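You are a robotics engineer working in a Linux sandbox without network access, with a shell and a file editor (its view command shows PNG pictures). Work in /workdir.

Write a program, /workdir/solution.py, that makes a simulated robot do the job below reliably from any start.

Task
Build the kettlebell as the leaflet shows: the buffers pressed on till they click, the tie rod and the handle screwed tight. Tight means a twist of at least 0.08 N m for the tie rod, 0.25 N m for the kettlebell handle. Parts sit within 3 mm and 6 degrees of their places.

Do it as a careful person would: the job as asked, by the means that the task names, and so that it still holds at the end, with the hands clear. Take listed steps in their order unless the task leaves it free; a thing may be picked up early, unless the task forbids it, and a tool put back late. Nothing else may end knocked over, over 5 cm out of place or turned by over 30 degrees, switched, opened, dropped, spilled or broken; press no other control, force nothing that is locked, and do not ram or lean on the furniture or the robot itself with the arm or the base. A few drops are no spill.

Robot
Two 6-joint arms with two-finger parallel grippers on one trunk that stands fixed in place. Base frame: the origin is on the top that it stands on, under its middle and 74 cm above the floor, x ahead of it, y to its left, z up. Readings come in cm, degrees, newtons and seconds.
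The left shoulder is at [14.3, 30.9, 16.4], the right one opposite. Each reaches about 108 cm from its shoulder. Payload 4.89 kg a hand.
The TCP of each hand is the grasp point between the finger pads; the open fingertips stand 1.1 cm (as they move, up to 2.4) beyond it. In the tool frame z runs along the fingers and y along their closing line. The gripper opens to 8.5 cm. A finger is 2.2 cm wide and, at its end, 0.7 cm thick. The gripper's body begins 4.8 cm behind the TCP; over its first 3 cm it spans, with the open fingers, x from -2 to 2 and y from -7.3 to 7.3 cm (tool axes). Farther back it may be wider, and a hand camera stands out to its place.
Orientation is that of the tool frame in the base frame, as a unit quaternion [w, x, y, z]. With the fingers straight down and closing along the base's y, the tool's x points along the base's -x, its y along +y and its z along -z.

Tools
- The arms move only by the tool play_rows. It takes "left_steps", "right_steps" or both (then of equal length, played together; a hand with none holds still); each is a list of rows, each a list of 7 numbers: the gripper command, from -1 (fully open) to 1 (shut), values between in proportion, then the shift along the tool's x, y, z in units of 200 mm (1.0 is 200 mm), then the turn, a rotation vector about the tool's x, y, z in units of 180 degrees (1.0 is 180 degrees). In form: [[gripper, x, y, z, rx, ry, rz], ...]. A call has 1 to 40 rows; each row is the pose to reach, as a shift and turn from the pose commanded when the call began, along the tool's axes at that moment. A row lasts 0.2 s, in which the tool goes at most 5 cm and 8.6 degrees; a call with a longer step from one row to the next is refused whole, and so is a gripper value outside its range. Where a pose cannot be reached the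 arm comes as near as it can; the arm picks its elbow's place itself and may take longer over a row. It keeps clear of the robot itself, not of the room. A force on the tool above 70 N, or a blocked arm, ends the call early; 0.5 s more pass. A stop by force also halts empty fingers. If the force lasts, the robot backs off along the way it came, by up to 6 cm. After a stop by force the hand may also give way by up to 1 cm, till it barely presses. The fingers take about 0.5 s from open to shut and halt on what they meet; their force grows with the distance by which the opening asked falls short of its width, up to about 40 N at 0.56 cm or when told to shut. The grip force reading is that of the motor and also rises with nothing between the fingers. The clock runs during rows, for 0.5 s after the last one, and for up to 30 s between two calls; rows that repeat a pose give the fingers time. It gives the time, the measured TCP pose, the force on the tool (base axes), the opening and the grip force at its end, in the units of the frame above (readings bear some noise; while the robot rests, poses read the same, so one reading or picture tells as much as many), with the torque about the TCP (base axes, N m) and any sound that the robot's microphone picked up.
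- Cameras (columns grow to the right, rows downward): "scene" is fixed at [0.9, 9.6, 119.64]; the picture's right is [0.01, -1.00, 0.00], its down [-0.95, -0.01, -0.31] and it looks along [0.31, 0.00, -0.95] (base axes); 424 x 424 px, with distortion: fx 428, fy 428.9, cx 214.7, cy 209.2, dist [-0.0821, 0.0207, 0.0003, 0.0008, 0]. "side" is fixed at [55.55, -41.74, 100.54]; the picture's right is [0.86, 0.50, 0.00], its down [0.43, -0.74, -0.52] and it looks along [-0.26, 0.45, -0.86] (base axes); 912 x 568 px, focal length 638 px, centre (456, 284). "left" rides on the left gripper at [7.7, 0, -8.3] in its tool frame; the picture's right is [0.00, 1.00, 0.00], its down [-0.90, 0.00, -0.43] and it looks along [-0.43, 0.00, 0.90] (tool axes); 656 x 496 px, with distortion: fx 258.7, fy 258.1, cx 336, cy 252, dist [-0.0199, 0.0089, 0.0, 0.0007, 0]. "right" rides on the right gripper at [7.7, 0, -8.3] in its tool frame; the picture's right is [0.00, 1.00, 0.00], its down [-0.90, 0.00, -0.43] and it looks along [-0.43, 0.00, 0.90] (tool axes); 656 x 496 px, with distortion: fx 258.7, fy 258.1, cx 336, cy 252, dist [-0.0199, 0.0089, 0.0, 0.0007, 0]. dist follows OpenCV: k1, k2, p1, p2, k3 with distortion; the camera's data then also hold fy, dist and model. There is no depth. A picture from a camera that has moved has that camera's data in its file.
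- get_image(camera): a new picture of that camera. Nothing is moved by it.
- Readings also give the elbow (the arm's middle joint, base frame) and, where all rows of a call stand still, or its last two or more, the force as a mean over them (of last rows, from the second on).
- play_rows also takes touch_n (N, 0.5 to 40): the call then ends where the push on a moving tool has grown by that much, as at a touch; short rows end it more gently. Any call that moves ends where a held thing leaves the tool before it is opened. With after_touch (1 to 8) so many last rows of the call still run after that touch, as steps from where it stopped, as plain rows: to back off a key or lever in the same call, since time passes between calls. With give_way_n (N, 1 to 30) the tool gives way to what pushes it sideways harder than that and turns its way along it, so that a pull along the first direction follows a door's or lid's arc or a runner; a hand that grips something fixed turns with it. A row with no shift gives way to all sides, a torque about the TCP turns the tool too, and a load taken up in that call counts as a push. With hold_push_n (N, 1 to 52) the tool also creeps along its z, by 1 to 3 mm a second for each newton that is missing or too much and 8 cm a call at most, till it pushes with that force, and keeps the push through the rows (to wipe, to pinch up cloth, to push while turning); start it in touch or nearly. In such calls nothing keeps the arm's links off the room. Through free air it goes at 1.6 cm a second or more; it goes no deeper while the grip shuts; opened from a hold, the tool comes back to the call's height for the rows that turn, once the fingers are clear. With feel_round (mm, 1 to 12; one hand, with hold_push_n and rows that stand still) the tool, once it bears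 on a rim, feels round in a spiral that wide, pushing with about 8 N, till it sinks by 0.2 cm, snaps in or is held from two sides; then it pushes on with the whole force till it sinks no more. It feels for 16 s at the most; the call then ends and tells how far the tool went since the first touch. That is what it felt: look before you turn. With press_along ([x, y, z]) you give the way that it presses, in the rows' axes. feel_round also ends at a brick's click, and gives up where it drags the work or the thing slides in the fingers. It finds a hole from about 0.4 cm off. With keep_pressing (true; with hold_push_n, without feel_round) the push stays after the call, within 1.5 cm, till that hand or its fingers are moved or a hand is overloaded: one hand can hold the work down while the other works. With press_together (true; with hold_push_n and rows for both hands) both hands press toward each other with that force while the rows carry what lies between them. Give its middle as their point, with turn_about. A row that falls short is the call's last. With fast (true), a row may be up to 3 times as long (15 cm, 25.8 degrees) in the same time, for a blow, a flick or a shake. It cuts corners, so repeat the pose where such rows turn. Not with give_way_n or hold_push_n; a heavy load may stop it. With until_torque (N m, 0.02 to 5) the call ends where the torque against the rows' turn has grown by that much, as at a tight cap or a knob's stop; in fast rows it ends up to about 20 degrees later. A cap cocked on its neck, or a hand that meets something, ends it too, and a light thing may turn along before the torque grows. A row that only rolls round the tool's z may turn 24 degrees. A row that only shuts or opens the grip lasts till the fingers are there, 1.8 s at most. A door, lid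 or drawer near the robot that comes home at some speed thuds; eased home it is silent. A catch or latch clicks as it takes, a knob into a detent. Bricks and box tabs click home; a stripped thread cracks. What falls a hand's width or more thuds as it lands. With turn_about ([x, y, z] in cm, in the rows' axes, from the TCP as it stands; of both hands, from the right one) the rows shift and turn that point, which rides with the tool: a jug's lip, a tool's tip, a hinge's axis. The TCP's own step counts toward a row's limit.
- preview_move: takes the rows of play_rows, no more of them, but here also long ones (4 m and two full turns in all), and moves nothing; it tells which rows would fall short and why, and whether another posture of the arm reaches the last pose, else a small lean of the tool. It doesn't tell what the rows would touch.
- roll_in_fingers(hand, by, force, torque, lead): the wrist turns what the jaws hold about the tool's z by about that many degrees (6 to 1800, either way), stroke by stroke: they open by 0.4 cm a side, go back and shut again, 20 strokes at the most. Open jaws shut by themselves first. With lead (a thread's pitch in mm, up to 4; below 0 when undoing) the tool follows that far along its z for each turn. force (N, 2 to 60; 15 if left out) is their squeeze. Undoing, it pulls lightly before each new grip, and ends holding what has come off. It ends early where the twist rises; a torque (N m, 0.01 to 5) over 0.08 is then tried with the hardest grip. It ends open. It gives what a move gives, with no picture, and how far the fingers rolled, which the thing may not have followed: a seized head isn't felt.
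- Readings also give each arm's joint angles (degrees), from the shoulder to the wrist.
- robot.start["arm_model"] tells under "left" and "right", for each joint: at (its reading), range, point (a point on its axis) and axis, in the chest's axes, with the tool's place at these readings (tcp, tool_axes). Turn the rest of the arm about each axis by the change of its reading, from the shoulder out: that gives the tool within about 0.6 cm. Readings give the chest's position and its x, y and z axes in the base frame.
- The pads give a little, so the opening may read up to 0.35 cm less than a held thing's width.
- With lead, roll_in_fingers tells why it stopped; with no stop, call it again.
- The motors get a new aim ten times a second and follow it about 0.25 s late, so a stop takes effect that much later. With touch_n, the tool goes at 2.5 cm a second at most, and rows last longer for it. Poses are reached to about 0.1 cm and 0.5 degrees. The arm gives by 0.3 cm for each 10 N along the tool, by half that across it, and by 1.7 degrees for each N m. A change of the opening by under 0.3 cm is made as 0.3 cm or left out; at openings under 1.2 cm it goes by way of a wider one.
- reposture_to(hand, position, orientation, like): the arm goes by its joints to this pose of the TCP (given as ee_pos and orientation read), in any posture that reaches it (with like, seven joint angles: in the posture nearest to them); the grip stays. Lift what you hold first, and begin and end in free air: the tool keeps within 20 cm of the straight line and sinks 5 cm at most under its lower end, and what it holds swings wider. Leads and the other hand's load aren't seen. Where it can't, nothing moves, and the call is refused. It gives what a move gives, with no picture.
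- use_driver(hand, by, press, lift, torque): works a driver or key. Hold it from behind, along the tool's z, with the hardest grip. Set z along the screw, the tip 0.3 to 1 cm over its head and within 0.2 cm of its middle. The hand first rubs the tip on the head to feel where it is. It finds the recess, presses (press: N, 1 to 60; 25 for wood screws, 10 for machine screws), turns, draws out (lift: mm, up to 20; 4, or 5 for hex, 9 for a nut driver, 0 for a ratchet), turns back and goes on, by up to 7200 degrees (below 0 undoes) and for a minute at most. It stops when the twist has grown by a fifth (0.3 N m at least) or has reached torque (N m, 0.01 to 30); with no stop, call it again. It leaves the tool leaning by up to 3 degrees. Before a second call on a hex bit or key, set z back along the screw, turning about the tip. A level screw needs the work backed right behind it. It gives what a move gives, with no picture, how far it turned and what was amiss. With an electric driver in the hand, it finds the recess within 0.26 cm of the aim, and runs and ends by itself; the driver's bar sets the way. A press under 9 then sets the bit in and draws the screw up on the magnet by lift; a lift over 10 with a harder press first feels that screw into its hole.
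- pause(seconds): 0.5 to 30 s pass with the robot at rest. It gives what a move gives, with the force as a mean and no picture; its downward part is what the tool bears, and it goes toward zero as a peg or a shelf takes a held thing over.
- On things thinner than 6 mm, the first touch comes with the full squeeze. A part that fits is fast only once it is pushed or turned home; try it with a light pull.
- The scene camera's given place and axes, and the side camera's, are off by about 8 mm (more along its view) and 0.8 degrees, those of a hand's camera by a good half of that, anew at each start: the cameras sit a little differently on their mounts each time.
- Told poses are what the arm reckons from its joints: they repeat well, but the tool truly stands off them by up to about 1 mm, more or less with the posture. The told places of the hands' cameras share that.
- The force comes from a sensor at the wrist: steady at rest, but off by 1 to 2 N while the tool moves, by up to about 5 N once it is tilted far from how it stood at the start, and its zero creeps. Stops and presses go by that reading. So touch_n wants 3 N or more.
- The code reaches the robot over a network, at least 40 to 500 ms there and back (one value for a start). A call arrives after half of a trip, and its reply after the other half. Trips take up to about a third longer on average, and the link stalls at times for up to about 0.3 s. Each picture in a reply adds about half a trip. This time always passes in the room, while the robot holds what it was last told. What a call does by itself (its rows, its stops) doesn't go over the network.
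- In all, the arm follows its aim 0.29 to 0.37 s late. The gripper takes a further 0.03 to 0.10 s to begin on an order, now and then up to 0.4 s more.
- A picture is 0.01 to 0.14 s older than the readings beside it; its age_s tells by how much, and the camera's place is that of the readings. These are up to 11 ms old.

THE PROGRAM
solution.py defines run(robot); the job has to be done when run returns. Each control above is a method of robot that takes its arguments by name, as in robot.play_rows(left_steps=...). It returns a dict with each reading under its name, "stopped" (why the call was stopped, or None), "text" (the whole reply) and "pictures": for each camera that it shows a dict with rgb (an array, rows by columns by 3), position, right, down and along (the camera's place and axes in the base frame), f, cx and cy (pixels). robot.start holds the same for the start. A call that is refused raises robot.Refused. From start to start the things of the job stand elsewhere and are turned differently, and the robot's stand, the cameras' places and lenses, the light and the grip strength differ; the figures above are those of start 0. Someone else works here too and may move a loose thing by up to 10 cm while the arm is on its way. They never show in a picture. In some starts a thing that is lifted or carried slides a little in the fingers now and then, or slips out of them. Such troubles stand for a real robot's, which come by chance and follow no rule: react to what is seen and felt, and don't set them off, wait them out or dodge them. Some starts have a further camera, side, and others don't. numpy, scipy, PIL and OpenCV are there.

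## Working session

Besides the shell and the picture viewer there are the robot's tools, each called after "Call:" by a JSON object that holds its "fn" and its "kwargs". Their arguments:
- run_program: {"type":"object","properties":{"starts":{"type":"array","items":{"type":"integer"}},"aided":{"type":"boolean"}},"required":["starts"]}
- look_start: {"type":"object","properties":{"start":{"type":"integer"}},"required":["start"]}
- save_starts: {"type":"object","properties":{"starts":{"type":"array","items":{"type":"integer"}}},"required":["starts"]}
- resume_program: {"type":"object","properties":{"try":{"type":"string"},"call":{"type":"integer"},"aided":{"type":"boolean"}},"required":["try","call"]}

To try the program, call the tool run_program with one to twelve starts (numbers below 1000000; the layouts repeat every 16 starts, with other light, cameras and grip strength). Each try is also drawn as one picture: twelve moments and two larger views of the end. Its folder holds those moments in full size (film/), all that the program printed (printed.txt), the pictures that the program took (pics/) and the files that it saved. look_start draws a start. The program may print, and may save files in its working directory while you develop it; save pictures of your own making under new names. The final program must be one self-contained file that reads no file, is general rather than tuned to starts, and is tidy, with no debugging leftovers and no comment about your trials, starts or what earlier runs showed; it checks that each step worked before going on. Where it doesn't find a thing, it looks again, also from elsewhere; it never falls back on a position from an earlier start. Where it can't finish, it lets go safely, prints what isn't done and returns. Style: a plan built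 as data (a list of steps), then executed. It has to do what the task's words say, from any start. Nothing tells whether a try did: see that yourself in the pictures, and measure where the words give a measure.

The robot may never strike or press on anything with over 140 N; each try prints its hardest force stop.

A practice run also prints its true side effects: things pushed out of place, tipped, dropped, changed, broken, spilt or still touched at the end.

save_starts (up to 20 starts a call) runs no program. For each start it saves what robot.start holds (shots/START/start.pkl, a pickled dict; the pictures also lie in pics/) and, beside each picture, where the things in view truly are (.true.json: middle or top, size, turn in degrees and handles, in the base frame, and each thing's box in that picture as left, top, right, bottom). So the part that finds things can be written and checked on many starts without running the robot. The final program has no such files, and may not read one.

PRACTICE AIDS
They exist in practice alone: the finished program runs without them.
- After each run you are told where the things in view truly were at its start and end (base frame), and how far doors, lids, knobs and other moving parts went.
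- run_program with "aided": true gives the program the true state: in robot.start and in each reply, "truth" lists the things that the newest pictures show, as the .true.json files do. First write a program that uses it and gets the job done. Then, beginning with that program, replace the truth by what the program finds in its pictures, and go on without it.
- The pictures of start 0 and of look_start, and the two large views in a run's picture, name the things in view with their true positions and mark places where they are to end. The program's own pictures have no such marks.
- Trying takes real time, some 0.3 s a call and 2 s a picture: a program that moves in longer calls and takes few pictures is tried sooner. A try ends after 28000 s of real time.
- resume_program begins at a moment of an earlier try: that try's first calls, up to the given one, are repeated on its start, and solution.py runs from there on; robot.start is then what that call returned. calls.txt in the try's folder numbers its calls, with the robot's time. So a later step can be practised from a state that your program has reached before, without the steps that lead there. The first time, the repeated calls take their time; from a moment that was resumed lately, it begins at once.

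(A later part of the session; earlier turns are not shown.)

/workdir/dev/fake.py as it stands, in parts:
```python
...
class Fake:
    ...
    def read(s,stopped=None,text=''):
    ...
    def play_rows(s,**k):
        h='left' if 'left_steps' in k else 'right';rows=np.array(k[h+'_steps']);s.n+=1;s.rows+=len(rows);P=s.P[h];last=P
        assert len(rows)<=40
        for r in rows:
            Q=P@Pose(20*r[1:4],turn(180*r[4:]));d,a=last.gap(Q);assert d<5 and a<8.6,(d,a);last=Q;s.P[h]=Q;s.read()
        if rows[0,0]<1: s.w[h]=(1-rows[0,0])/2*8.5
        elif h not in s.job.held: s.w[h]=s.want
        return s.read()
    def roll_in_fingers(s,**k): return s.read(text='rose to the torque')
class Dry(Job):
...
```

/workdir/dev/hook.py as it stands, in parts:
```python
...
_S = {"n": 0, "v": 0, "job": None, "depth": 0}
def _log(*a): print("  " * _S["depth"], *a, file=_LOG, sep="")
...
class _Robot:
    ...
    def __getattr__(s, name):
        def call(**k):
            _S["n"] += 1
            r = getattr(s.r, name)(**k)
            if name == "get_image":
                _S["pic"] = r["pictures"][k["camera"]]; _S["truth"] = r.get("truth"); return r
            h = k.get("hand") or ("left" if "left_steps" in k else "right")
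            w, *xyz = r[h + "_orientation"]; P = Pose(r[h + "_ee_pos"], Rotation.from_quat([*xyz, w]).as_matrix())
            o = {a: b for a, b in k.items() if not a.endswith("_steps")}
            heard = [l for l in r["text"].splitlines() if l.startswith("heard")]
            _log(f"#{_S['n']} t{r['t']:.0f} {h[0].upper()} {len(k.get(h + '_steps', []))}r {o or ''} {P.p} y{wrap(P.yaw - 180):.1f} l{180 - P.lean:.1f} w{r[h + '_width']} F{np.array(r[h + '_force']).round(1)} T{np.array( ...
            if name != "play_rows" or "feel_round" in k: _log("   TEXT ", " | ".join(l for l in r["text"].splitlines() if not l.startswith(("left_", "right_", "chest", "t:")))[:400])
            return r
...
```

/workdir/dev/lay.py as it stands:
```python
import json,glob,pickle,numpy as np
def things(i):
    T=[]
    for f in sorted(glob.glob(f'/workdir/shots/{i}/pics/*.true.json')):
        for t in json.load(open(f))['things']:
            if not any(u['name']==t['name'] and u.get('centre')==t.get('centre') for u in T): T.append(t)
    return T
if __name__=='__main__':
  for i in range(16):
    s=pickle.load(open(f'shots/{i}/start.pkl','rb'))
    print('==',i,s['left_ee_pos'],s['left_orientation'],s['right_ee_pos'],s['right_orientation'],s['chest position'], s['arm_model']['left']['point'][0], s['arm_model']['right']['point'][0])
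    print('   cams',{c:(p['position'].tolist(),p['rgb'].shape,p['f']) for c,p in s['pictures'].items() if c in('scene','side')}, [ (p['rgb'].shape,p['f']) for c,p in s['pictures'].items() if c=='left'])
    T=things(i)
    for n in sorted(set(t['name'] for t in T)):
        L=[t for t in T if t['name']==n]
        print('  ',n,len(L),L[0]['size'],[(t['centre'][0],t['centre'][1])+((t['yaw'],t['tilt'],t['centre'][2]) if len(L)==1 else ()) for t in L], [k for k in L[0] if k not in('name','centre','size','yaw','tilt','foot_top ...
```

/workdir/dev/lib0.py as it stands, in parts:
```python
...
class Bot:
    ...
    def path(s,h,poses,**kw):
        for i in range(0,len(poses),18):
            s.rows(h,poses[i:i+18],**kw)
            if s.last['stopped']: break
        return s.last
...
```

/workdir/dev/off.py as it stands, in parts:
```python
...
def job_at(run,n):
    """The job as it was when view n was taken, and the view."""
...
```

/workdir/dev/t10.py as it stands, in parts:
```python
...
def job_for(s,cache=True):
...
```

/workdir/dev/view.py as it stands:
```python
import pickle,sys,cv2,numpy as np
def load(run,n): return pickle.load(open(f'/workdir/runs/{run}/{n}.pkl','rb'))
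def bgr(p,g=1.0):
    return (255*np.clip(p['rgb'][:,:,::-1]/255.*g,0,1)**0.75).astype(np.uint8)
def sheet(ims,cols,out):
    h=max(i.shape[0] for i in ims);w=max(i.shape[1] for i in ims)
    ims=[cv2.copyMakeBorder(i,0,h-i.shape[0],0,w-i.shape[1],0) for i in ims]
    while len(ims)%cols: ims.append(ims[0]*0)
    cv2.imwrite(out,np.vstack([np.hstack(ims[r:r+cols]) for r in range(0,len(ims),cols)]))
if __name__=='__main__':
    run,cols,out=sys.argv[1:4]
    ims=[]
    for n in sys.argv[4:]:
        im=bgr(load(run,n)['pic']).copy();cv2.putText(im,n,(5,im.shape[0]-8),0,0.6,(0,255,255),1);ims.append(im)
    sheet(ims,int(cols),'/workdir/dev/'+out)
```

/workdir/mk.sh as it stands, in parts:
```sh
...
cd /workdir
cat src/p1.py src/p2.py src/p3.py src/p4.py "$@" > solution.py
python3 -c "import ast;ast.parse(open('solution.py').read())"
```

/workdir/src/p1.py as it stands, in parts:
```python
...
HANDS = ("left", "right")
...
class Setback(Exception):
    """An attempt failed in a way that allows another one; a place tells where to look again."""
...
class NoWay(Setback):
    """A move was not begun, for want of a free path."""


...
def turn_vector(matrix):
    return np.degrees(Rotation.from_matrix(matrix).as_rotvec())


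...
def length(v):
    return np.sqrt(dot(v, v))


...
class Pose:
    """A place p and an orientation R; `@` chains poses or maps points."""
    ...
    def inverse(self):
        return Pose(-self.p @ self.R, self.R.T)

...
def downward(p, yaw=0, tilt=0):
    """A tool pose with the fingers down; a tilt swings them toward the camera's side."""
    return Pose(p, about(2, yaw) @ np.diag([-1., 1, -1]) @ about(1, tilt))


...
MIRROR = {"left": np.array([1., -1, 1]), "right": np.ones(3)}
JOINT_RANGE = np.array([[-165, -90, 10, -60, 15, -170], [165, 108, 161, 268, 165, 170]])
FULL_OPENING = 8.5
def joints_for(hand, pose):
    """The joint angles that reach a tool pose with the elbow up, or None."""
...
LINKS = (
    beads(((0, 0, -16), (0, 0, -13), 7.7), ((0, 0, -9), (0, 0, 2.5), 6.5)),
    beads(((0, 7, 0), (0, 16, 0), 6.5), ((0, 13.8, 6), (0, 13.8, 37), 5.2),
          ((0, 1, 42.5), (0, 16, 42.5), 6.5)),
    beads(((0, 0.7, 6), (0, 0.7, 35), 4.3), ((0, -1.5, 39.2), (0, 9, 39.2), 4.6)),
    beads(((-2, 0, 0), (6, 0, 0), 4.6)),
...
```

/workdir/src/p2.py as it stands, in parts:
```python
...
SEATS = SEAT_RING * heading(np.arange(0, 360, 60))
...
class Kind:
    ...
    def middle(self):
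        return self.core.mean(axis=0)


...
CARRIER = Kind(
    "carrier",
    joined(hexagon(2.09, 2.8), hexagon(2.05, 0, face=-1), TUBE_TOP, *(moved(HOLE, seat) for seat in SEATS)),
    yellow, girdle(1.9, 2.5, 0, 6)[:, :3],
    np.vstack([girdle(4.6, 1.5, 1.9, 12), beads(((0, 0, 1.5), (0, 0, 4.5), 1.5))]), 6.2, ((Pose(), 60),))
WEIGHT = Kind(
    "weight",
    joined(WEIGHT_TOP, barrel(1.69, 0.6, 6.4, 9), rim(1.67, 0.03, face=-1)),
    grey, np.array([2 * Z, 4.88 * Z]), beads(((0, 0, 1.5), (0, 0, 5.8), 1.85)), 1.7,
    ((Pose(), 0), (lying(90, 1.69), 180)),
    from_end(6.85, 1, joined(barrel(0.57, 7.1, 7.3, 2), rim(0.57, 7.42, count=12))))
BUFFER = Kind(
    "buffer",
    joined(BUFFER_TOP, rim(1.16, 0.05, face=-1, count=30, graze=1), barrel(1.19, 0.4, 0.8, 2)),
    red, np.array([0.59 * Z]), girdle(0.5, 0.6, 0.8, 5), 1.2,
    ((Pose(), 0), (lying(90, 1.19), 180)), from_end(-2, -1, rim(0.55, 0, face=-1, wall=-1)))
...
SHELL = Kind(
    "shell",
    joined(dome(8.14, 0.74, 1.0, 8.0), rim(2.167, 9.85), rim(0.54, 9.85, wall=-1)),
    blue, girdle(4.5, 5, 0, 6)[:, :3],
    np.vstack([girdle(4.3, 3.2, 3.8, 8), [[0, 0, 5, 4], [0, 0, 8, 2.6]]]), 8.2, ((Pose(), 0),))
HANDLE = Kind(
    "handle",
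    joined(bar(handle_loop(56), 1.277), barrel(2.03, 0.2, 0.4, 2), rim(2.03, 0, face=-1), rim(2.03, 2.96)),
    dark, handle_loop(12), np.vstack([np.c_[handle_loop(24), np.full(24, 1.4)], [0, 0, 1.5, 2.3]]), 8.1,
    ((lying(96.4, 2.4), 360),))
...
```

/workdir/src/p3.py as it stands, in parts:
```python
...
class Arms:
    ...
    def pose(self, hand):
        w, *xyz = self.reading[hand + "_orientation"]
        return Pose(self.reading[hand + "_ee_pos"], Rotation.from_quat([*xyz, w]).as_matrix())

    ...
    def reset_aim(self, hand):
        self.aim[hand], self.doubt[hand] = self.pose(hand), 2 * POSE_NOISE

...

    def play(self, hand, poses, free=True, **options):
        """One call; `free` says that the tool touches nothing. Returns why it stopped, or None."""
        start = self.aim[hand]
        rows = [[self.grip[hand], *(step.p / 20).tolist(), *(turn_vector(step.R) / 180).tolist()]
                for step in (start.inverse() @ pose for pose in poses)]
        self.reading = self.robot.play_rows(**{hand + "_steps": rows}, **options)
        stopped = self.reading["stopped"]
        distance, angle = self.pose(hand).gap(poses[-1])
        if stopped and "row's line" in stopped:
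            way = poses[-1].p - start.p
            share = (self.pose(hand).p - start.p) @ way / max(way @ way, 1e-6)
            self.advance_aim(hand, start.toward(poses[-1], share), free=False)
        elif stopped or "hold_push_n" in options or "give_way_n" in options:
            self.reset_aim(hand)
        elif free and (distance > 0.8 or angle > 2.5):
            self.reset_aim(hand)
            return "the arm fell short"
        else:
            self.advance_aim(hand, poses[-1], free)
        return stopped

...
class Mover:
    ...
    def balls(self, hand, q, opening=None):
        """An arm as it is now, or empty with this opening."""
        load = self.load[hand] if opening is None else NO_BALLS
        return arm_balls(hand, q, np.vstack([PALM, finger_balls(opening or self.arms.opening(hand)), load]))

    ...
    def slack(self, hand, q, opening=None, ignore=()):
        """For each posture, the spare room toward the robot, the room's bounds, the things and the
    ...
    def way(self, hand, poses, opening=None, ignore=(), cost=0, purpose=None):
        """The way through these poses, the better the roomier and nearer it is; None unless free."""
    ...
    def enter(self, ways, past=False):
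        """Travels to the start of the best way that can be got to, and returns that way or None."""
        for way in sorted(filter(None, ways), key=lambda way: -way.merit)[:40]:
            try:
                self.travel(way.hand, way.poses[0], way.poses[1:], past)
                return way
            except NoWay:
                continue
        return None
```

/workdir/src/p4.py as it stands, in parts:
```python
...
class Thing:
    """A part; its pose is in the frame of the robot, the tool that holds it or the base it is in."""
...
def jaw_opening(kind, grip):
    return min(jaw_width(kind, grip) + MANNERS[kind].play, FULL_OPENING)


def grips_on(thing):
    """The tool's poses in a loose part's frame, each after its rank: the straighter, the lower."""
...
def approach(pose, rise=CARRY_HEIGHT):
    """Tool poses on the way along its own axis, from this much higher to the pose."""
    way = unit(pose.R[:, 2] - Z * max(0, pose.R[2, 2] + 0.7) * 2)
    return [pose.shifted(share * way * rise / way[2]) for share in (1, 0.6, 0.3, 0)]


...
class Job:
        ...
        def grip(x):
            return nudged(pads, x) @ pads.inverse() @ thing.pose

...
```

```bash
cd /workdir && grep -B9 -m2 "! Setback the fingers met" runs/019_start1/log.txt | grep -E "^ *#|=" | cut -c1-150 | sed 's/  */ /g' | head -8;  grep -E "^ *#(309|322|335) " runs/019_start1/log.txt | cut -c1-150; for s in 0 1 3 4; do echo == $s; grep -A4 "> measure_grip" runs/019_start$s/log.txt | grep -E "= +[a-z ]+<" | sed -E 's/.*= +([a-z])[a-z ]*<\[ *(\S+) +(\S+) +([^] ]+) *\] yaw \S+ lean ([0-9.]+).*/\1(\2 \4 \5)/' | tr '\n' ' '; echo; done; awk '/===== press_buffer \(0/{p=1} /===== press_buffer \(1/{p=0} p' runs/019_start4/log.txt | tail -32| cut -c1-150 | sed 's/  */ /g'
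```

```text
 #273 LOOK v71 right
 = buffer<[ 5.42 -17.81 0. ] yaw 0.0 lean 0.0> (0.0s)
 #274 t529 R 2r [ 5.41 -17.75 13.73] y150.0 l0.1 w4.51 F[ 0.7 0.4 -0.5] T[-0.06 0.09 -0.01] 
 #275 t534 R 7r {'touch_n': 5} [ 5.45 -17.88 3.59] y150.0 l0.0 w4.51 F[0.7 0. 0. ] T[-0.01 0.09 0. ] 
 #276 t535 R 4r [ 5.3 -17.77 13.65] y150.0 l0.1 w4.51 F[ 0.7 -0.3 -0.2] T[ 0.03 0.08 -0.03] 
    #309 t615 L 7r {'touch_n': 5} [28.17 34.73  4.48] y89.8 l0.5 w4.51 F[ 0.   0.2 -0.3] T[-0.03 -0.01  0.01]  
    #322 t641 L 7r {'touch_n': 5} [28.2  34.73  4.6 ] y75.2 l0.0 w4.51 F[-0.1  0.2 -0.1] T[-0.03  0.    0.01]  
    #335 t666 L 7r {'touch_n': 5} [28.21 34.69  4.65] y75.0 l0.1 w4.51 F[ 0.1  0.4 -0.4] T[-0.05  0.02  0.01]  
== 0
c(-0.06 5.72 179.9) c(-0.05 5.7 179.8) w(-0.09 7.66 179.4) w(-0.12 7.67 179.5) w(-0.06 7.69 179.5) w(-0.05 7.69 179.2) w(0.11 7.87 179.6) w(0.05 8.07 179.3) w(0.1 7.69 179.7) w(0.09 7.66 179.5) w(0.03 7.7 179.6) w(0.03 7.68 179.6) w(-0.02 7.66 179.9) w(-0.02 7.67 179.9) b(-0.03 2.72 179.9) b(0.01 2.65 179.5) b(0.02 2.72 179.7) b(0.03 2.68 179.8) b(0. 2.72 179.8) b(0.03 2.65 179.9) b(-0.02 2.73 179.6) b(0.03 2.64 179.9) b(-0.21 2.88 178.2) b(-0.12 2.73 178.0) b(-0.06 2.66 179.9) b(-0.05 2.62 179.6) t(0.11 13.41 179.1) t(0.19 13.34 179.2) s(0.05 10.79 179.6) s(0.04 10.81 179.6) h(-0.02 0.99 90.5) h(0.04 10.53 179.7) 
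== 1
c(0.04 5.73 179.8) c(0.03 5.73 179.6) w(-0.01 7.77 179.9) w(-0.03 7.78 179.8) w(0.03 7.65 179.7) w(0.04 7.63 179.6) w(0.05 7.65 179.1) w(0.06 7.63 179.1) w(0.04 7.64 179.9) w(0.03 7.67 179.7) w(-0.03 7.68 179.5) w(-0.02 7.64 179.1) w(0.09 7.65 179.7) w(0.1 7.64 179.7) b(0.03 2.67 179.8) b(0.06 2.61 179.5) b(0.04 2.65 179.6) b(0.07 2.57 179.6) b(0.03 2.73 179.9) b(0.07 2.65 179.7) 
== 3
c(-0.01 5.72 179.9) c(-0.02 5.72 179.8) w(0.08 7.76 179.8) w(0.08 7.74 179.9) w(-0.01 7.79 179.5) w(-0.02 7.79 179.4) w(0.05 7.75 179.8) w(0.05 7.74 179.8) w(0.05 7.7 179.9) w(0.05 7.71 179.7) w(0.07 7.7 179.8) w(0.06 7.7 179.7) w(-0.03 7.75 179.5) w(-0.03 7.76 179.4) b(-0.04 2.7 179.7) b(0.02 2.61 179.5) b(-0.05 2.74 179.6) b(-0.01 2.66 179.3) b(-0.05 2.71 179.9) b(0. 2.62 179.7) b(-0.04 2.77 179.7) b(0.02 2.67 179.5) b(-0.18 2.98 176.5) b(-0.06 2.8 176.5) b(0.03 2.71 179.8) b(0.09 2.61 179.8) t(-0.17 13.41 179.8) t(-0.11 13.41 179.7) s(-0.05 10.82 179.9) s(-0.07 10.82 179.9) h(-0.02 0.99 90.1) h(-0.07 10.53 179.0) 
== 4
c(0.01 5.69 179.6) c(0.01 5.68 179.6) w(0.15 7.71 179.6) w(0.14 7.71 179.7) w(0.02 7.75 179.7) w(0.04 7.72 179.8) w(-0.01 7.69 179.3) w(0.03 7.67 179.1) w(0.07 7.62 179.7) w(0.07 7.59 179.4) w(-0.03 7.85 179.0) w(-0.03 7.83 179.1) w(-0.06 7.71 179.8) w(-0.06 7.73 179.9) b(0.02 2.69 179.7) b(0.05 2.65 179.6) b(0.06 2.68 179.9) b(0.02 2.69 179.8) b(0.08 2.69 179.9) b(0.03 2.7 179.7) b(0.01 2.74 179.9) b(0.06 2.66 179.7) b(-0.04 2.66 179.7) b(0.03 2.57 179.6) b(-0.01 2.7 179.8) b(0.01 2.64 179.8) t(0.05 13.36 179.4) t(0.1 13.36 179.2) s(-0.07 10.81 179.7) s(-0.09 10.82 179.6) h(-0.02 0.89 89.9) h(0.13 10.65 179.5) 
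 #193 t424 R 9r [23.08 -6.01 40.02] y58.2 l0.2 w4.0 F[-0.1 0. -0.2] T[ 0.03 -0.02 0.01] 
 #194 t427 L 11r [43.8 9.75 17.42] y-67.6 l0.3 w1.96 F[-0.5 -0.3 0.1] T[ 0.07 -0.07 0.01] 
 #195 LOOK v55 left
 > refind_base v55
 adjust x[-0.04 -0.09 0. 0. 0. -0. ] sup 0.66 n[357 240]
 = <[39.9 8.17 0. ] yaw 22.2 lean 0.0> (0.0s)
 adjust x[-0.01 -0. 0. 0. 0. 0. ] sup 0.67 n[37 30]
 > measure_grip left [v55]
 adjust x[-0.03 0.01 0.02 -0.01 0.03 0. ] sup 0.40 n[17 10]
 adjust x[-0.08 0. 0.11 -0. -1.32 0. ] sup 0.44 n[17 11]
 = buffer<[ 0.02 -0. 2.69] yaw -179.9 lean 179.7> (0.0s)
 #196 t430 L 2r [43.72 9.68 17.44] y-67.6 l0.3 w1.96 F[-0.6 0. -0.1] T[ 0.02 -0.09 0. ] 
 = [left, <[43.68 9.71 9.3 ] yaw -67.9 lean 0.0>] (0.6s)
> lower left <[43.68 9.71 9.3 ] yaw -67.9 lean 0.0> 4 0.42
 #197 t431 L 3r [43.68 9.76 13.31] y-67.6 l0.3 w2.28 F[-0.3 -0.8 0.3] T[ 0.13 -0.04 0.03] 
 #198 LOOK v56 left
 > measure_grip left [v56]
 adjust x[ 0.03 -0.07 -0.04 0.1 -0.35 0. ] sup 0.68 n[20 19]
 adjust x[ 0.49 -0.05 -0.73 0.05 -1.65 0. ] sup 0.48 n[19 13]
 = buffer<[ 0.05 -0.07 2.65] yaw -179.9 lean 179.6> (0.0s)
 #199 t433 L 2r [43.76 9.68 13.32] y-68.0 l0.3 w2.36 F[-0.7 -0.5 0. ] T[ 0.07 -0.1 0.01] 
 #200 t435 L 7r {'touch_n': 4} [43.76 9.69 12.48] y-68.0 l0.2 w2.36 F[-1. -0.9 1.3] T[ 0.17 -0.09 0.02] stopped in row 4 (left hand): the force o
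 #201 t453 L 2r {'hold_push_n': 8, 'feel_round': 4, 'press_along': [-0.0030513727957628186, -0.005555513285159205, 0.9999799124963462]} [43.85 9.6 
 TEXT left joints allow a turn about the tool's z of: [130.0, -210.0] | the left tool went since the first touch: [0.11, -0.09, -0.39]
 = height 0.16 (0.1s)
> press left
 #202 t455 L 4r [43.89 9.6 12.01] y-68.1 l0.3 w2.36 F[-4.7 2.2 21.7] T[ 0.17 0.12 -0.02] ['heard: snap']
 #203 t456 L 2r [43.85 9.59 12.01] y-68.1 l0.3 w2.36 F[-2.5 0.2 6.4] T[ 0.09 0.04 -0.02] 
 = True (0.0s)
> let_go left [4.1 0. 9.3]
 #204 t458 L 2r [43.81 9.57 12.01] y-68.1 l0.2 w3.44 F[-0.6 -0.8 0.2] T[ 0.14 -0.08 0. ] 
#205 t460 L 4r [43.79 9.56 18.81] y-68.1 l0.2 w3.44 F[-0.4 -0.8 0. ] T[ 0.13 -0.06 0. ] 
```

```bash
cd /workdir/dev && cat > t15.py <<'EOF'
from off import *
job,v=job_at('019_start1',71);m=job.mover
for h,p,y in (('right',(5.45,-17.88,3.59),150),('right',(5.45,-17.88,2.65),150),('left',(28.17,34.73,4.48),90),('left',(28.2,34.73,4.6),75),('left',(28.2,34.73,2.65),75)):
    q=joints_for(h,downward(p,y));print(h,q.round(1),m.slack(h,q,4.5)[0].round(1))
    B=m.balls(h,q,4.5)[0];n=np.cumsum([len(l) for l in LINKS]+[99])
    D=cdist(B[:,:3],B[:,:3])-B[:,3]-B[:,3:]
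    G=np.searchsorted(n,np.arange(len(B)),side='right')
    print('   ',{(a,b):round(float(D[G==a][:,G==b].min()),1) for a,b in((0,2),(0,3),(0,4),(1,3),(1,4),(2,4))})
EOF
python3 t15.py; cat > /workdir/solution.py <<'EOF'
def run(robot):
    r=robot.start
    print(r['left_ee_pos'])
    p=robot.preview_move(left_steps=[[0,0,0,k*0.1,0,0,0] for k in range(1,7)])
    print({k:v for k,v in p.items() if k!='text'}); print(p['text'])
    r=robot.play_rows(left_steps=[[0,0,0,k*0.11,0,0,0] for k in (1,2,3,4,5,5)])
    print('\n'.join(l for l in r['text'].splitlines() if not l.startswith(('right','chest'))), r['stopped'])
EOF
```

```text
right [ 57.6 -25.7 159.1 133.3  90.  -92.4] [ 6.1 36.5 53.7 74.8  7.5  0.7 27.9]
    {(0, 2): 2.4, (0, 3): 6.9, (0, 4): 11.0, (1, 3): 2.4, (1, 4): 7.6, (2, 4): 2.0}
right [ 57.6 -23.2 160.1 136.9  90.  -92.4] [ 6.1 36.  53.7 74.8  7.7  0.3  9.1]
    {(0, 2): 1.8, (0, 3): 6.4, (0, 4): 10.9, (1, 3): 1.7, (1, 4): 8.0, (2, 4): 2.0}
left [-16.9 -30.7 158.9 128.3  90.   73.1] [ 5.  17.7 35.5 13.3 72.9  1.2 45.7]
    {(0, 2): 2.3, (0, 3): 6.9, (0, 4): 9.9, (1, 3): 2.6, (1, 4): 6.5, (2, 4): 2.0}
left [-16.9 -30.8 158.8 127.9  90.   58.1] [ 4.1 17.6 35.6 13.3 72.9  1.3 48.1]
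    {(0, 2): 2.5, (0, 3): 7.0, (0, 4): 9.6, (1, 3): 2.7, (1, 4): 5.6, (2, 4): 2.0}
left [-16.9 -25.8 161.  135.2  90.   58.1] [ 4.5 16.6 35.6 13.3 73.8  0.3  9.1]
    {(0, 2): 1.1, (0, 3): 6.0, (0, 4): 9.3, (1, 3): 1.2, (1, 4): 6.0, (2, 4): 2.0}
```

Call:
{"fn": "resume_program", "kwargs": {"try": "019_start1", "call": 308}}

```text
start 1: the program ran to its end; ended at 613 s after 2 calls; force stops 0; side effects: none; picture: runs/020_start1/film.png
truly, at the start (base frame, cm): kettlebell base middle [38.0, 4.0, 3.3], turned -75.0 degrees; weight carrier middle [39.3, 22.7, 2.8], turned -84.0 degrees; steel weight middle [38.5, 56.4, 3.8], turned 38.0 degrees; steel weight middle [49.5, 40.4, 3.8], turned -144.0 degrees; steel weight middle [26.7, 20.4, 3.8], turned 114.0 degrees; steel weight middle [43.7, 47.8, 3.8], turned -131.0 degrees; steel weight middle [31.0, 47.0, 3.8], turned 157.0 degrees; steel weight middle [12.2, 8.9, 3.8], turned 105.0 degrees; top shell middle [38.5, -22.7, 5.0], turned -119.0 degrees; rubber buffer middle [28.2, 34.7, 0.6], turned 148.0 degrees; rubber buffer middle [10.3, 18.0, 0.6], turned -119.0 degrees; rubber buffer middle [18.9, 8.0, 0.6], turned -132.0 degrees; rubber buffer middle [18.5, -3.2, 0.6], turned 151.0 degrees; rubber buffer middle [5.4, -17.8, 0.6], turned -116.0 degrees; rubber buffer middle [22.6, -31.9, 0.6], turned 157.0 degrees; tie rod middle [30.5, -8.5, 8.2], turned -90.0 degrees
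truly, at the end (base frame, cm): kettlebell base middle [38.0, 4.0, 3.3], turned -75.0 degrees; weight carrier middle [38.0, 4.0, 5.2], turned -74.0 degrees; steel weight middle [39.1, 0.0, 6.2], turned -37.0 degrees; steel weight middle [40.8, 6.9, 6.2], turned 111.0 degrees; steel weight middle [34.0, 5.0, 6.2], turned -166.0 degrees; steel weight middle [35.1, 1.0, 6.2], turned -175.0 degrees; steel weight middle [42.0, 3.0, 6.2], turned 132.0 degrees; steel weight middle [36.9, 7.9, 6.2], turned 50.0 degrees; top shell middle [38.5, -22.7, 5.0], turned -119.0 degrees; rubber buffer middle [28.2, 34.7, 0.6], turned 148.0 degrees; rubber buffer middle [10.3, 18.0, 0.6], turned -119.0 degrees; rubber buffer middle [36.9, 7.9, 9.9], turned 139.0 degrees; rubber buffer middle [40.8, 6.9, 9.9], turned -115.0 degrees; rubber buffer middle [5.4, -17.8, 0.6], turned -116.0 degrees; rubber buffer middle [34.0, 5.0, 9.9], turned 145.0 degrees; tie rod middle [30.5, -8.5, 8.2], turned -90.0 degrees
[28.28, 34.72, 13.66]
{'stopped': None, 'left hand would fall short': "row 5, 6 (row 5: the arm would meet the robot's body; short by 0.8 cm and 0.0 degrees; no clear posture reaches the last pose from here; it does with the tool turned by [-11.0, -11.0, 0.0] degrees about the base axes)", 'pictures': {}}
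left hand would fall short: row 5, 6 (row 5: the arm would meet the robot's body; short by 0.8 cm and 0.0 degrees; no clear posture reaches the last pose from here; it does with the tool turned by [-11.0, -11.0, 0.0] degrees about the base axes)
t: 612.5
left_ee_pos: [28.26, 34.75, 4.48]
left_orientation: [0.001, -0.706, 0.708, 0.004]
left_force: [-0.1, -0.1, -0.4]
left_torque: [0.01, -0.02, 0.02]
left_width: 4.2
left_grip_force: 0.0
left_joint angles: [-16.3, -30.0, 0.0, 158.7, 128.7, 90.4, 73.6]
left_elbow: [-14.18, 35.31, 53.2]
left hand out of reach, approached as far as the arm can: row 5 (row 5: the arm would meet the robot's body; short by 1.8 cm and 0.0 degrees)
left joints allow a turn about the tool's z of: [240.0, -100.0] None
```

```bash
cd /workdir && python3 - <<'EOF'
import re
def edit(f,*pairs):
    s=open(f).read()
    for a,b in pairs:
        assert a in s,a
        s=s.replace(a,b)
    open(f,'w').write(s)
edit('src/p1.py',("[165, 108, 161, 268, 165, 170]","[165, 108, 157.5, 268, 165, 170]"),
 ('"""A move was not begun, for want of a free path."""','"""A pose was not reached, for want of a free path."""'))
edit('src/p3.py',('''    def play(self, hand, poses, free=True, **options):
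        """One call; `free` says that the tool touches nothing. Returns why it stopped, or None."""
        start = self.aim[hand]
        rows = [[self.grip[hand], *(step.p / 20).tolist(), *(turn_vector(step.R) / 180).tolist()]
                for step in (start.inverse() @ pose for pose in poses)]
        self.reading = self.robot.play_rows(**{hand + "_steps": rows}, **options)
        stopped = self.reading["stopped"]
''','''    def rows(self, hand, poses):
        steps = (self.aim[hand].inverse() @ pose for pose in poses)
        return {hand + "_steps": [[self.grip[hand], *np.r_[step.p / 20, turn_vector(step.R) / 180].tolist()]
                                  for step in steps]}

    def reaches(self, hand, poses):
        return not poses or "fall short" not in self.robot.preview_move(**self.rows(hand, poses))["text"]

    def play(self, hand, poses, free=True, **options):
        """One call; `free` says that the tool touches nothing. Returns why it stopped, or None."""
        self.reading = self.robot.play_rows(**self.rows(hand, poses), **options)
        start, stopped = self.aim[hand], self.reading["stopped"]
        if stopped and "left the tool" in stopped:
            self.reset_aim(hand)
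            raise Setback("the part slipped out of the fingers")
'''),
('''            return "the arm fell short"''','''            raise NoWay("the arm fell short")'''),
('''                return way
            except NoWay:''','''                if self.arms.reaches(way.hand, way.poses[1:]):
                    return way
            except NoWay:'''))
edit('dev/hook.py',('''            h = k.get("hand")''','''            if name == "preview_move":
                if "fall short" in r["text"]: _log(f"#{_S['n']} PREVIEW ", r["text"][:200])
                return r
            h = k.get("hand")'''),("o = {a: b for a, b in k.items() if not a.endswith(\"_steps\")}","o = {a: b for a, b in k.items() if not a.endswith((\"_steps\", \"along\"))}"))
edit('dev/fake.py',("    def roll_in","    def preview_move(s,**k): return {'text':''}\n    def roll_in"))
open('dev/ed.py','w').write('''def edit(f,*pairs):
    f='/workdir/'+f;s=open(f).read()
    for a,b in pairs:
        assert a in s,a
        s=s.replace(a,b)
    open(f,'w').write(s)
def swap(f,a,b,new):
    f='/workdir/'+f;s=open(f).read();i=s.index(a);j=s.index(b,i);open(f,'w').write(s[:i]+new+s[j:])
''')
EOF
cd dev && cat > t12.py <<'EOF'
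from t10 import *
def why(job,th,ign=()):
    out=[]
    for r,g in grips_on(th):
        for h in HANDS:
            P=approach(th.pose@g);Q=[joints_for(h,p) for p in P]
            if any(q is None for q in Q): continue
            S=job.mover.slack(h,np.array(Q),jaw_opening(th.kind,g),[th,*ign]);out.append((S.min(),r,h,Q[-1].round(),S.min(0).round(1),S.min(1).argmin(),round(P[-1].yaw-180)))
    for o in sorted(out,key=lambda o:-o[0])[:5]: print('  ',*o[1:])
if __name__=='__main__':
    job=job_for(14);h=[t for t in job.loose if t.kind is HANDLE][0];job.loose=[h];why(job,h)
    job=job_for(2);b=min(job.loose,key=lambda t:length(t.middle-[31,-19,0]));job.loose=[t for t in job.loose if t.kind not in(WEIGHT,CARRIER,BUFFER)]+[b]
    print([(t.kind.name,t.middle.round(1)) for t in job.loose],job.base.p)
    job.built=[Thing(WEIGHT,Pose(s+2.4*Z)) for s in SEATS]
    why(job,b);why(job,b,[t for t in job.loose if t.kind is SHELL])
EOF
python3 t12.py
```

```text
   180 left [ 70.  61.  56. 143.  74. 164.] [-1.4 20.9 33.2  7.9 13.6  9.9 17.4] 2 -268
   180 left [ 70.  61.  56. 143.  74. -16.] [-1.4 20.9 33.2  7.9 15.2  9.9 17.4] 2 -88
   195 left [ 69.  60.  67. 169.  69. 167.] [-2.  17.8 33.6  8.  16.3  2.7 16.5] 2 -266
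   195 left [ 69.  60.  67. 169.  69. -13.] [-2.  17.8 33.6  8.  16.3  2.7 16.5] 2 -86
   180 right [-89. -21. 154. 103.  94.   6.] [-2.4 24.7 42.  72.7 -1.7 17.4 17.4] 3 -96
[('shell', array([ 32.2, -32.1,   5. ])), ('handle', array([ 25.7, -51.5,   1.7])), ('tie rod', array([ 25.5, -18.6,   7. ])), ('buffer', array([ 30.8, -18.6,   0.6]))] [34.623 -6.923  0.   ]
   30 left [  52.   46.   70.   88.   79. -161.] [10.9  3.3  7.5 10.3 35.3 -1.1 11.2] 3 -210
   30 right [   6.    5.  136.  116.   73. -148.] [13.8  3.3 12.4 68.4 21.  -1.1 11.2] 3 -210
   30 left [52. 46. 70. 88. 79. 19.] [10.9  4.8  7.5 10.3 35.3 -1.1 11.2] 3 -30
   30 right [  6.   5. 136. 116.  73.  32.] [13.8  4.8 12.4 68.4 21.  -1.1 11.2] 3 -30
   15 left [ 55.  40.  82. 107.  87.  10.] [ 9.4  8.4 16.4 10.  38.  -1.1 10.8] 3 -45
   45 right [  1.  13. 130. 103.  68.  23.] [13.4 -0.5  3.2 69.3 20.3 -0.6 10.5] 3 -30
   45 right [   1.   13.  130.  103.   68. -157.] [13.4 -0.9  3.2 69.3 20.3 -0.6 10.5] 1 -210
   45 right [  -4.    9.  137.  109.   62. -149.] [13.8  2.   8.1 70.2 17.  -1.1 10.5] 3 -225
   45 right [ -4.   9. 137. 109.  62.  31.] [13.8  2.8  8.1 70.2 17.  -1.1 10.5] 3 -45
   30 left [  52.   46.   70.   88.   79. -161.] [10.9  3.3  7.5 10.3 35.3 -1.1 11.2] 3 -210
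```

```bash
cd /workdir && awk '/#206 t407/{p=1} /#345 /{p=0} p' runs/019_start3/log.txt | grep -E "search weight|> (scan|pick|put_down|look_round|survey|refind )|= +weight|! |LEFT|left the|adjust" | cut -c1-210 | sed 's/  */ /g' | head -70
```

```text
 #206 t407 R 18r [42.56 2.23 23.72] y-91.1 l0.4 w0.0 F[-0.5 -0.1 -0.4] T[ 0. -0.05 0. ] stopped in row 13 (right hand): the held thing left the tool; the comm ['heard: thud']
 ! Setback stopped in row 13 (right hand): the held thing left the tool; the commanded pose is now the measured one
 > look_round [42.56 2.23 23.72]
 > scan [v57, v58, v59] [ 28.56 -11.77] [56.56 16.23]
 search weight [45.2 10.4]0.40 [49. 8.1]0.21
 search weight [43.9 10.7]0.58 [44. 18.2]0.26 [46.4 18.9]0.26 [44. 15.6]0.27 [44.5 -2.6]0.25
 adjust x[0.01 0.02 0. 0. 0. 0. ] sup 0.25 n[47 14]
 adjust x[0. 0. 0. 0. 0. 0.] sup 0.00 n[0 0]
 > pick [weight<[43.93 10.69 1.69] yaw 106.9 lean 90.0>]
 > refind left weight<[43.93 10.69 1.69] yaw 106.9 lean 90.0>
 adjust x[ 0.28 0.18 0. 0. 0. -0.95] sup 0.79 n[59 53]
 adjust x[-0. -0. 0. 0. 0. 0.] sup 0.00 n[16 0]
 adjust x[0. 0. 0. 0. 0. 0.] sup 0.00 n[0 0]
 = weight<[44.21 10.87 1.69] yaw 106.0 lean 90.0> (0.0s)
 > refind left weight<[44.21 10.87 1.69] yaw 106.0 lean 90.0>
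 adjust x[-0.05 -0.05 0. 0. 0. 2.83] sup 0.42 n[30 16]
 adjust x[0. 0. 0. 0. 0. 0.] sup 0.00 n[16 0]
 adjust x[0. 0. 0. 0. 0. 0.] sup 0.00 n[0 0]
 = weight<[44.16 10.82 1.69] yaw 108.8 lean 90.0> (0.0s)
 > put_down left
 > pick [weight<[38.02 14.28 1.69] yaw 120.0 lean 90.0>]
 > refind left weight<[38.02 14.28 1.69] yaw 120.0 lean 90.0>
 adjust x[-0.22 0.05 0. 0. 0. -2.92] sup 0.77 n[66 57]
 adjust x[0. 0. 0. 0. 0. 0.] sup 0.00 n[0 0]
 adjust x[-0. -0.01 0. 0. 0. 0. ] sup 0.52 n[15 12]
 = weight<[37.8 14.33 1.69] yaw 117.1 lean 90.0> (0.0s)
 > refind left weight<[37.8 14.33 1.69] yaw 117.1 lean 90.0>
 adjust x[-0.1 -0.02 0. 0. 0. -0.44] sup 0.68 n[64 49]
 adjust x[0. 0. 0. 0. 0. 0.] sup 0.00 n[0 0]
 adjust x[-0.04 -0.02 0. 0. 0. 0. ] sup 0.42 n[16 10]
 = weight<[37.71 14.3 1.69] yaw 116.6 lean 90.0> (0.1s)
 > put_down left
 #240 t479 L 17r [46.91 18.94 20.93] y-156.3 l16.0 w0.0 F[-0.5 -1. 0.1] T[ 0.14 -0.08 -0.02] stopped in row 5 (left hand): the held thing left the tool; the comman ['heard: thud']
 ! Setback stopped in row 5 (left hand): the held thing left the tool; the commanded pose is now the measured one
 ! Setback stopped in row 5 (left hand): the held thing left the tool; the commanded pose is now the measured one
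 > look_round [46.91 18.94 20.93]
 > scan [v64, v65, v66] [32.91 4.94] [60.91 32.94]
 search weight [53.8 12.9]0.27 [46. 18.4]0.31 [60.4 5. ]0.28 [59.5 11.5]0.20 [48.3 21.6]0.31
 search weight [44.7 22.3]0.28 [43.1 25.4]0.31 [53.5 7.3]0.32 [45.7 26.7]0.31 [53. 6.7]0.37
 > survey 
 > scan [v67, v68, v69, v70, v71, v72]
 adjust x[-0. -0.01 0. 0. 0. 0. ] sup 0.00 n[119 0]
 adjust x[0. 0. 0. 0. 0. 0.] sup 0.00 n[0 0]
 adjust x[-0. -0.01 0. 0. 0. 0. ] sup 0.03 n[118 4]
 adjust x[0. 0. 0. 0. 0. 0.] sup 0.00 n[0 0]
 adjust x[-0. -0.01 0. 0. 0. 0. ] sup 0.00 n[134 0]
 adjust x[0. 0. 0. 0. 0. 0.] sup 0.00 n[0 0]
 adjust x[-0.01 -0.01 0. 0. 0. 0. ] sup 0.05 n[121 6]
 adjust x[0. 0. 0. 0. 0. 0.] sup 0.00 n[0 0]
 adjust x[-0. -0.01 0. 0. 0. 0. ] sup 0.03 n[117 4]
 adjust x[0. 0. 0. 0. 0. 0.] sup 0.00 n[0 0]
 adjust x[-0. -0. 0. 0. 0. 0.] sup 0.01 n[97 1]
 adjust x[0. 0. 0. 0. 0. 0.] sup 0.00 n[0 0]
 search weight [-1.1 -3.4]0.41 [0. 3.1]0.33 [45.2 19. ]0.25 [11.6 44.7]0.21
 > scan [v67, v68, v69, v70, v71, v72]
 search weight [44.2 18. ]0.63 [ 29.8 -46.4]0.35 [1.7 4. ]0.31 [ 8. 40.5]0.32 [ 6.6 -40.1]0.32
 adjust x[-0.08 -0.03 0. 0. 0. 0. ] sup 0.44 n[159 73]
 adjust x[0. 0. 0. 0. 0. 0.] sup 0.00 n[0 0]
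 > pick [weight<[50.3 21.12 1.69] yaw 116.8 lean 90.0>]
 > refind left weight<[50.3 21.12 1.69] yaw 116.8 lean 90.0>
 adjust x[ 0.3 0.1 0. 0. 0. -0.68] sup 0.69 n[66 51]
 adjust x[0. 0. 0. 0. 0. 0.] sup 0.00 n[0 0]
 adjust x[0. 0. 0. 0. 0. 0.] sup 0.00 n[16 0]
 ! Setback the weight lies the other way round
 ! Setback the weight lies the other way round
 ! Setback the weight lies the other way round
 > pick [weight<[44.43 18.19 1.69] yaw 116.2 lean 90.0>]
 > refind left weight<[44.43 18.19 1.69] yaw 116.2 lean 90.0>
 adjust x[-0.25 -0.1 0. 0. 0. 0.35] sup 0.73 n[47 40]
 adjust x[0. 0. 0. 0. 0. 0.] sup 0.00 n[0 0]
```

```bash
cd /workdir && ls && cat mk.sh && wc -l src/*.py dev/*.py && ls runs 2>/dev/null | tail -30
```

```text
dev
mk.sh
pics
runs
shots
solution.py
src
start0
#!/bin/bash
cd /workdir
cat src/p1.py src/p2.py src/p3.py src/p4.py "$@" > solution.py
python3 -c "import ast;ast.parse(open('solution.py').read())"
   262 src/p1.py
   409 src/p2.py
   268 src/p3.py
   718 src/p4.py
    27 dev/c1.py
    16 dev/dig.py
    36 dev/e1.py
    15 dev/e10.py
    40 dev/e2.py
    41 dev/e3.py
    18 dev/e4.py
     9 dev/e5.py
    22 dev/e6.py
    22 dev/e7.py
    22 dev/e8.py
    24 dev/e9.py
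     8 dev/ed.py
    59 dev/fake.py
    99 dev/hook.py
    20 dev/kin_check.py
    16 dev/lay.py
    99 dev/lib0.py
    34 dev/m1.py
    12 dev/m10.py
    38 dev/m2.py
    46 dev/m3.py
    24 dev/m4.py
    20 dev/m5.py
    43 dev/m6.py
    10 dev/m7.py
    40 dev/m8.py
    18 dev/m9.py
    45 dev/off.py
    23 dev/s1.py
    16 dev/t1.py
    23 dev/t10.py
     6 dev/t11.py
    15 dev/t12.py
    17 dev/t13.py
     9 dev/t14.py
     8 dev/t15.py
    13 dev/t2.py
    13 dev/t3.py
    12 dev/t4.py
    12 dev/t5.py
    17 dev/t6.py
    24 dev/t7.py
     5 dev/t8.py
    14 dev/t9.py
    15 dev/view.py
    54 dev/vis0.py
  2876 total
008_start9
009_start9
010_start9
011_start9
012_start9
013_start9
014_start0
015_start0
015_start1
015_start2
015_start3
015_start4
015_start5
015_start6
015_start7
016_start10
016_start11
016_start12
016_start13
016_start14
016_start15
016_start8
016_start9
017_start9
018_start9
019_start0
019_start1
019_start3
019_start4
020_start1
```

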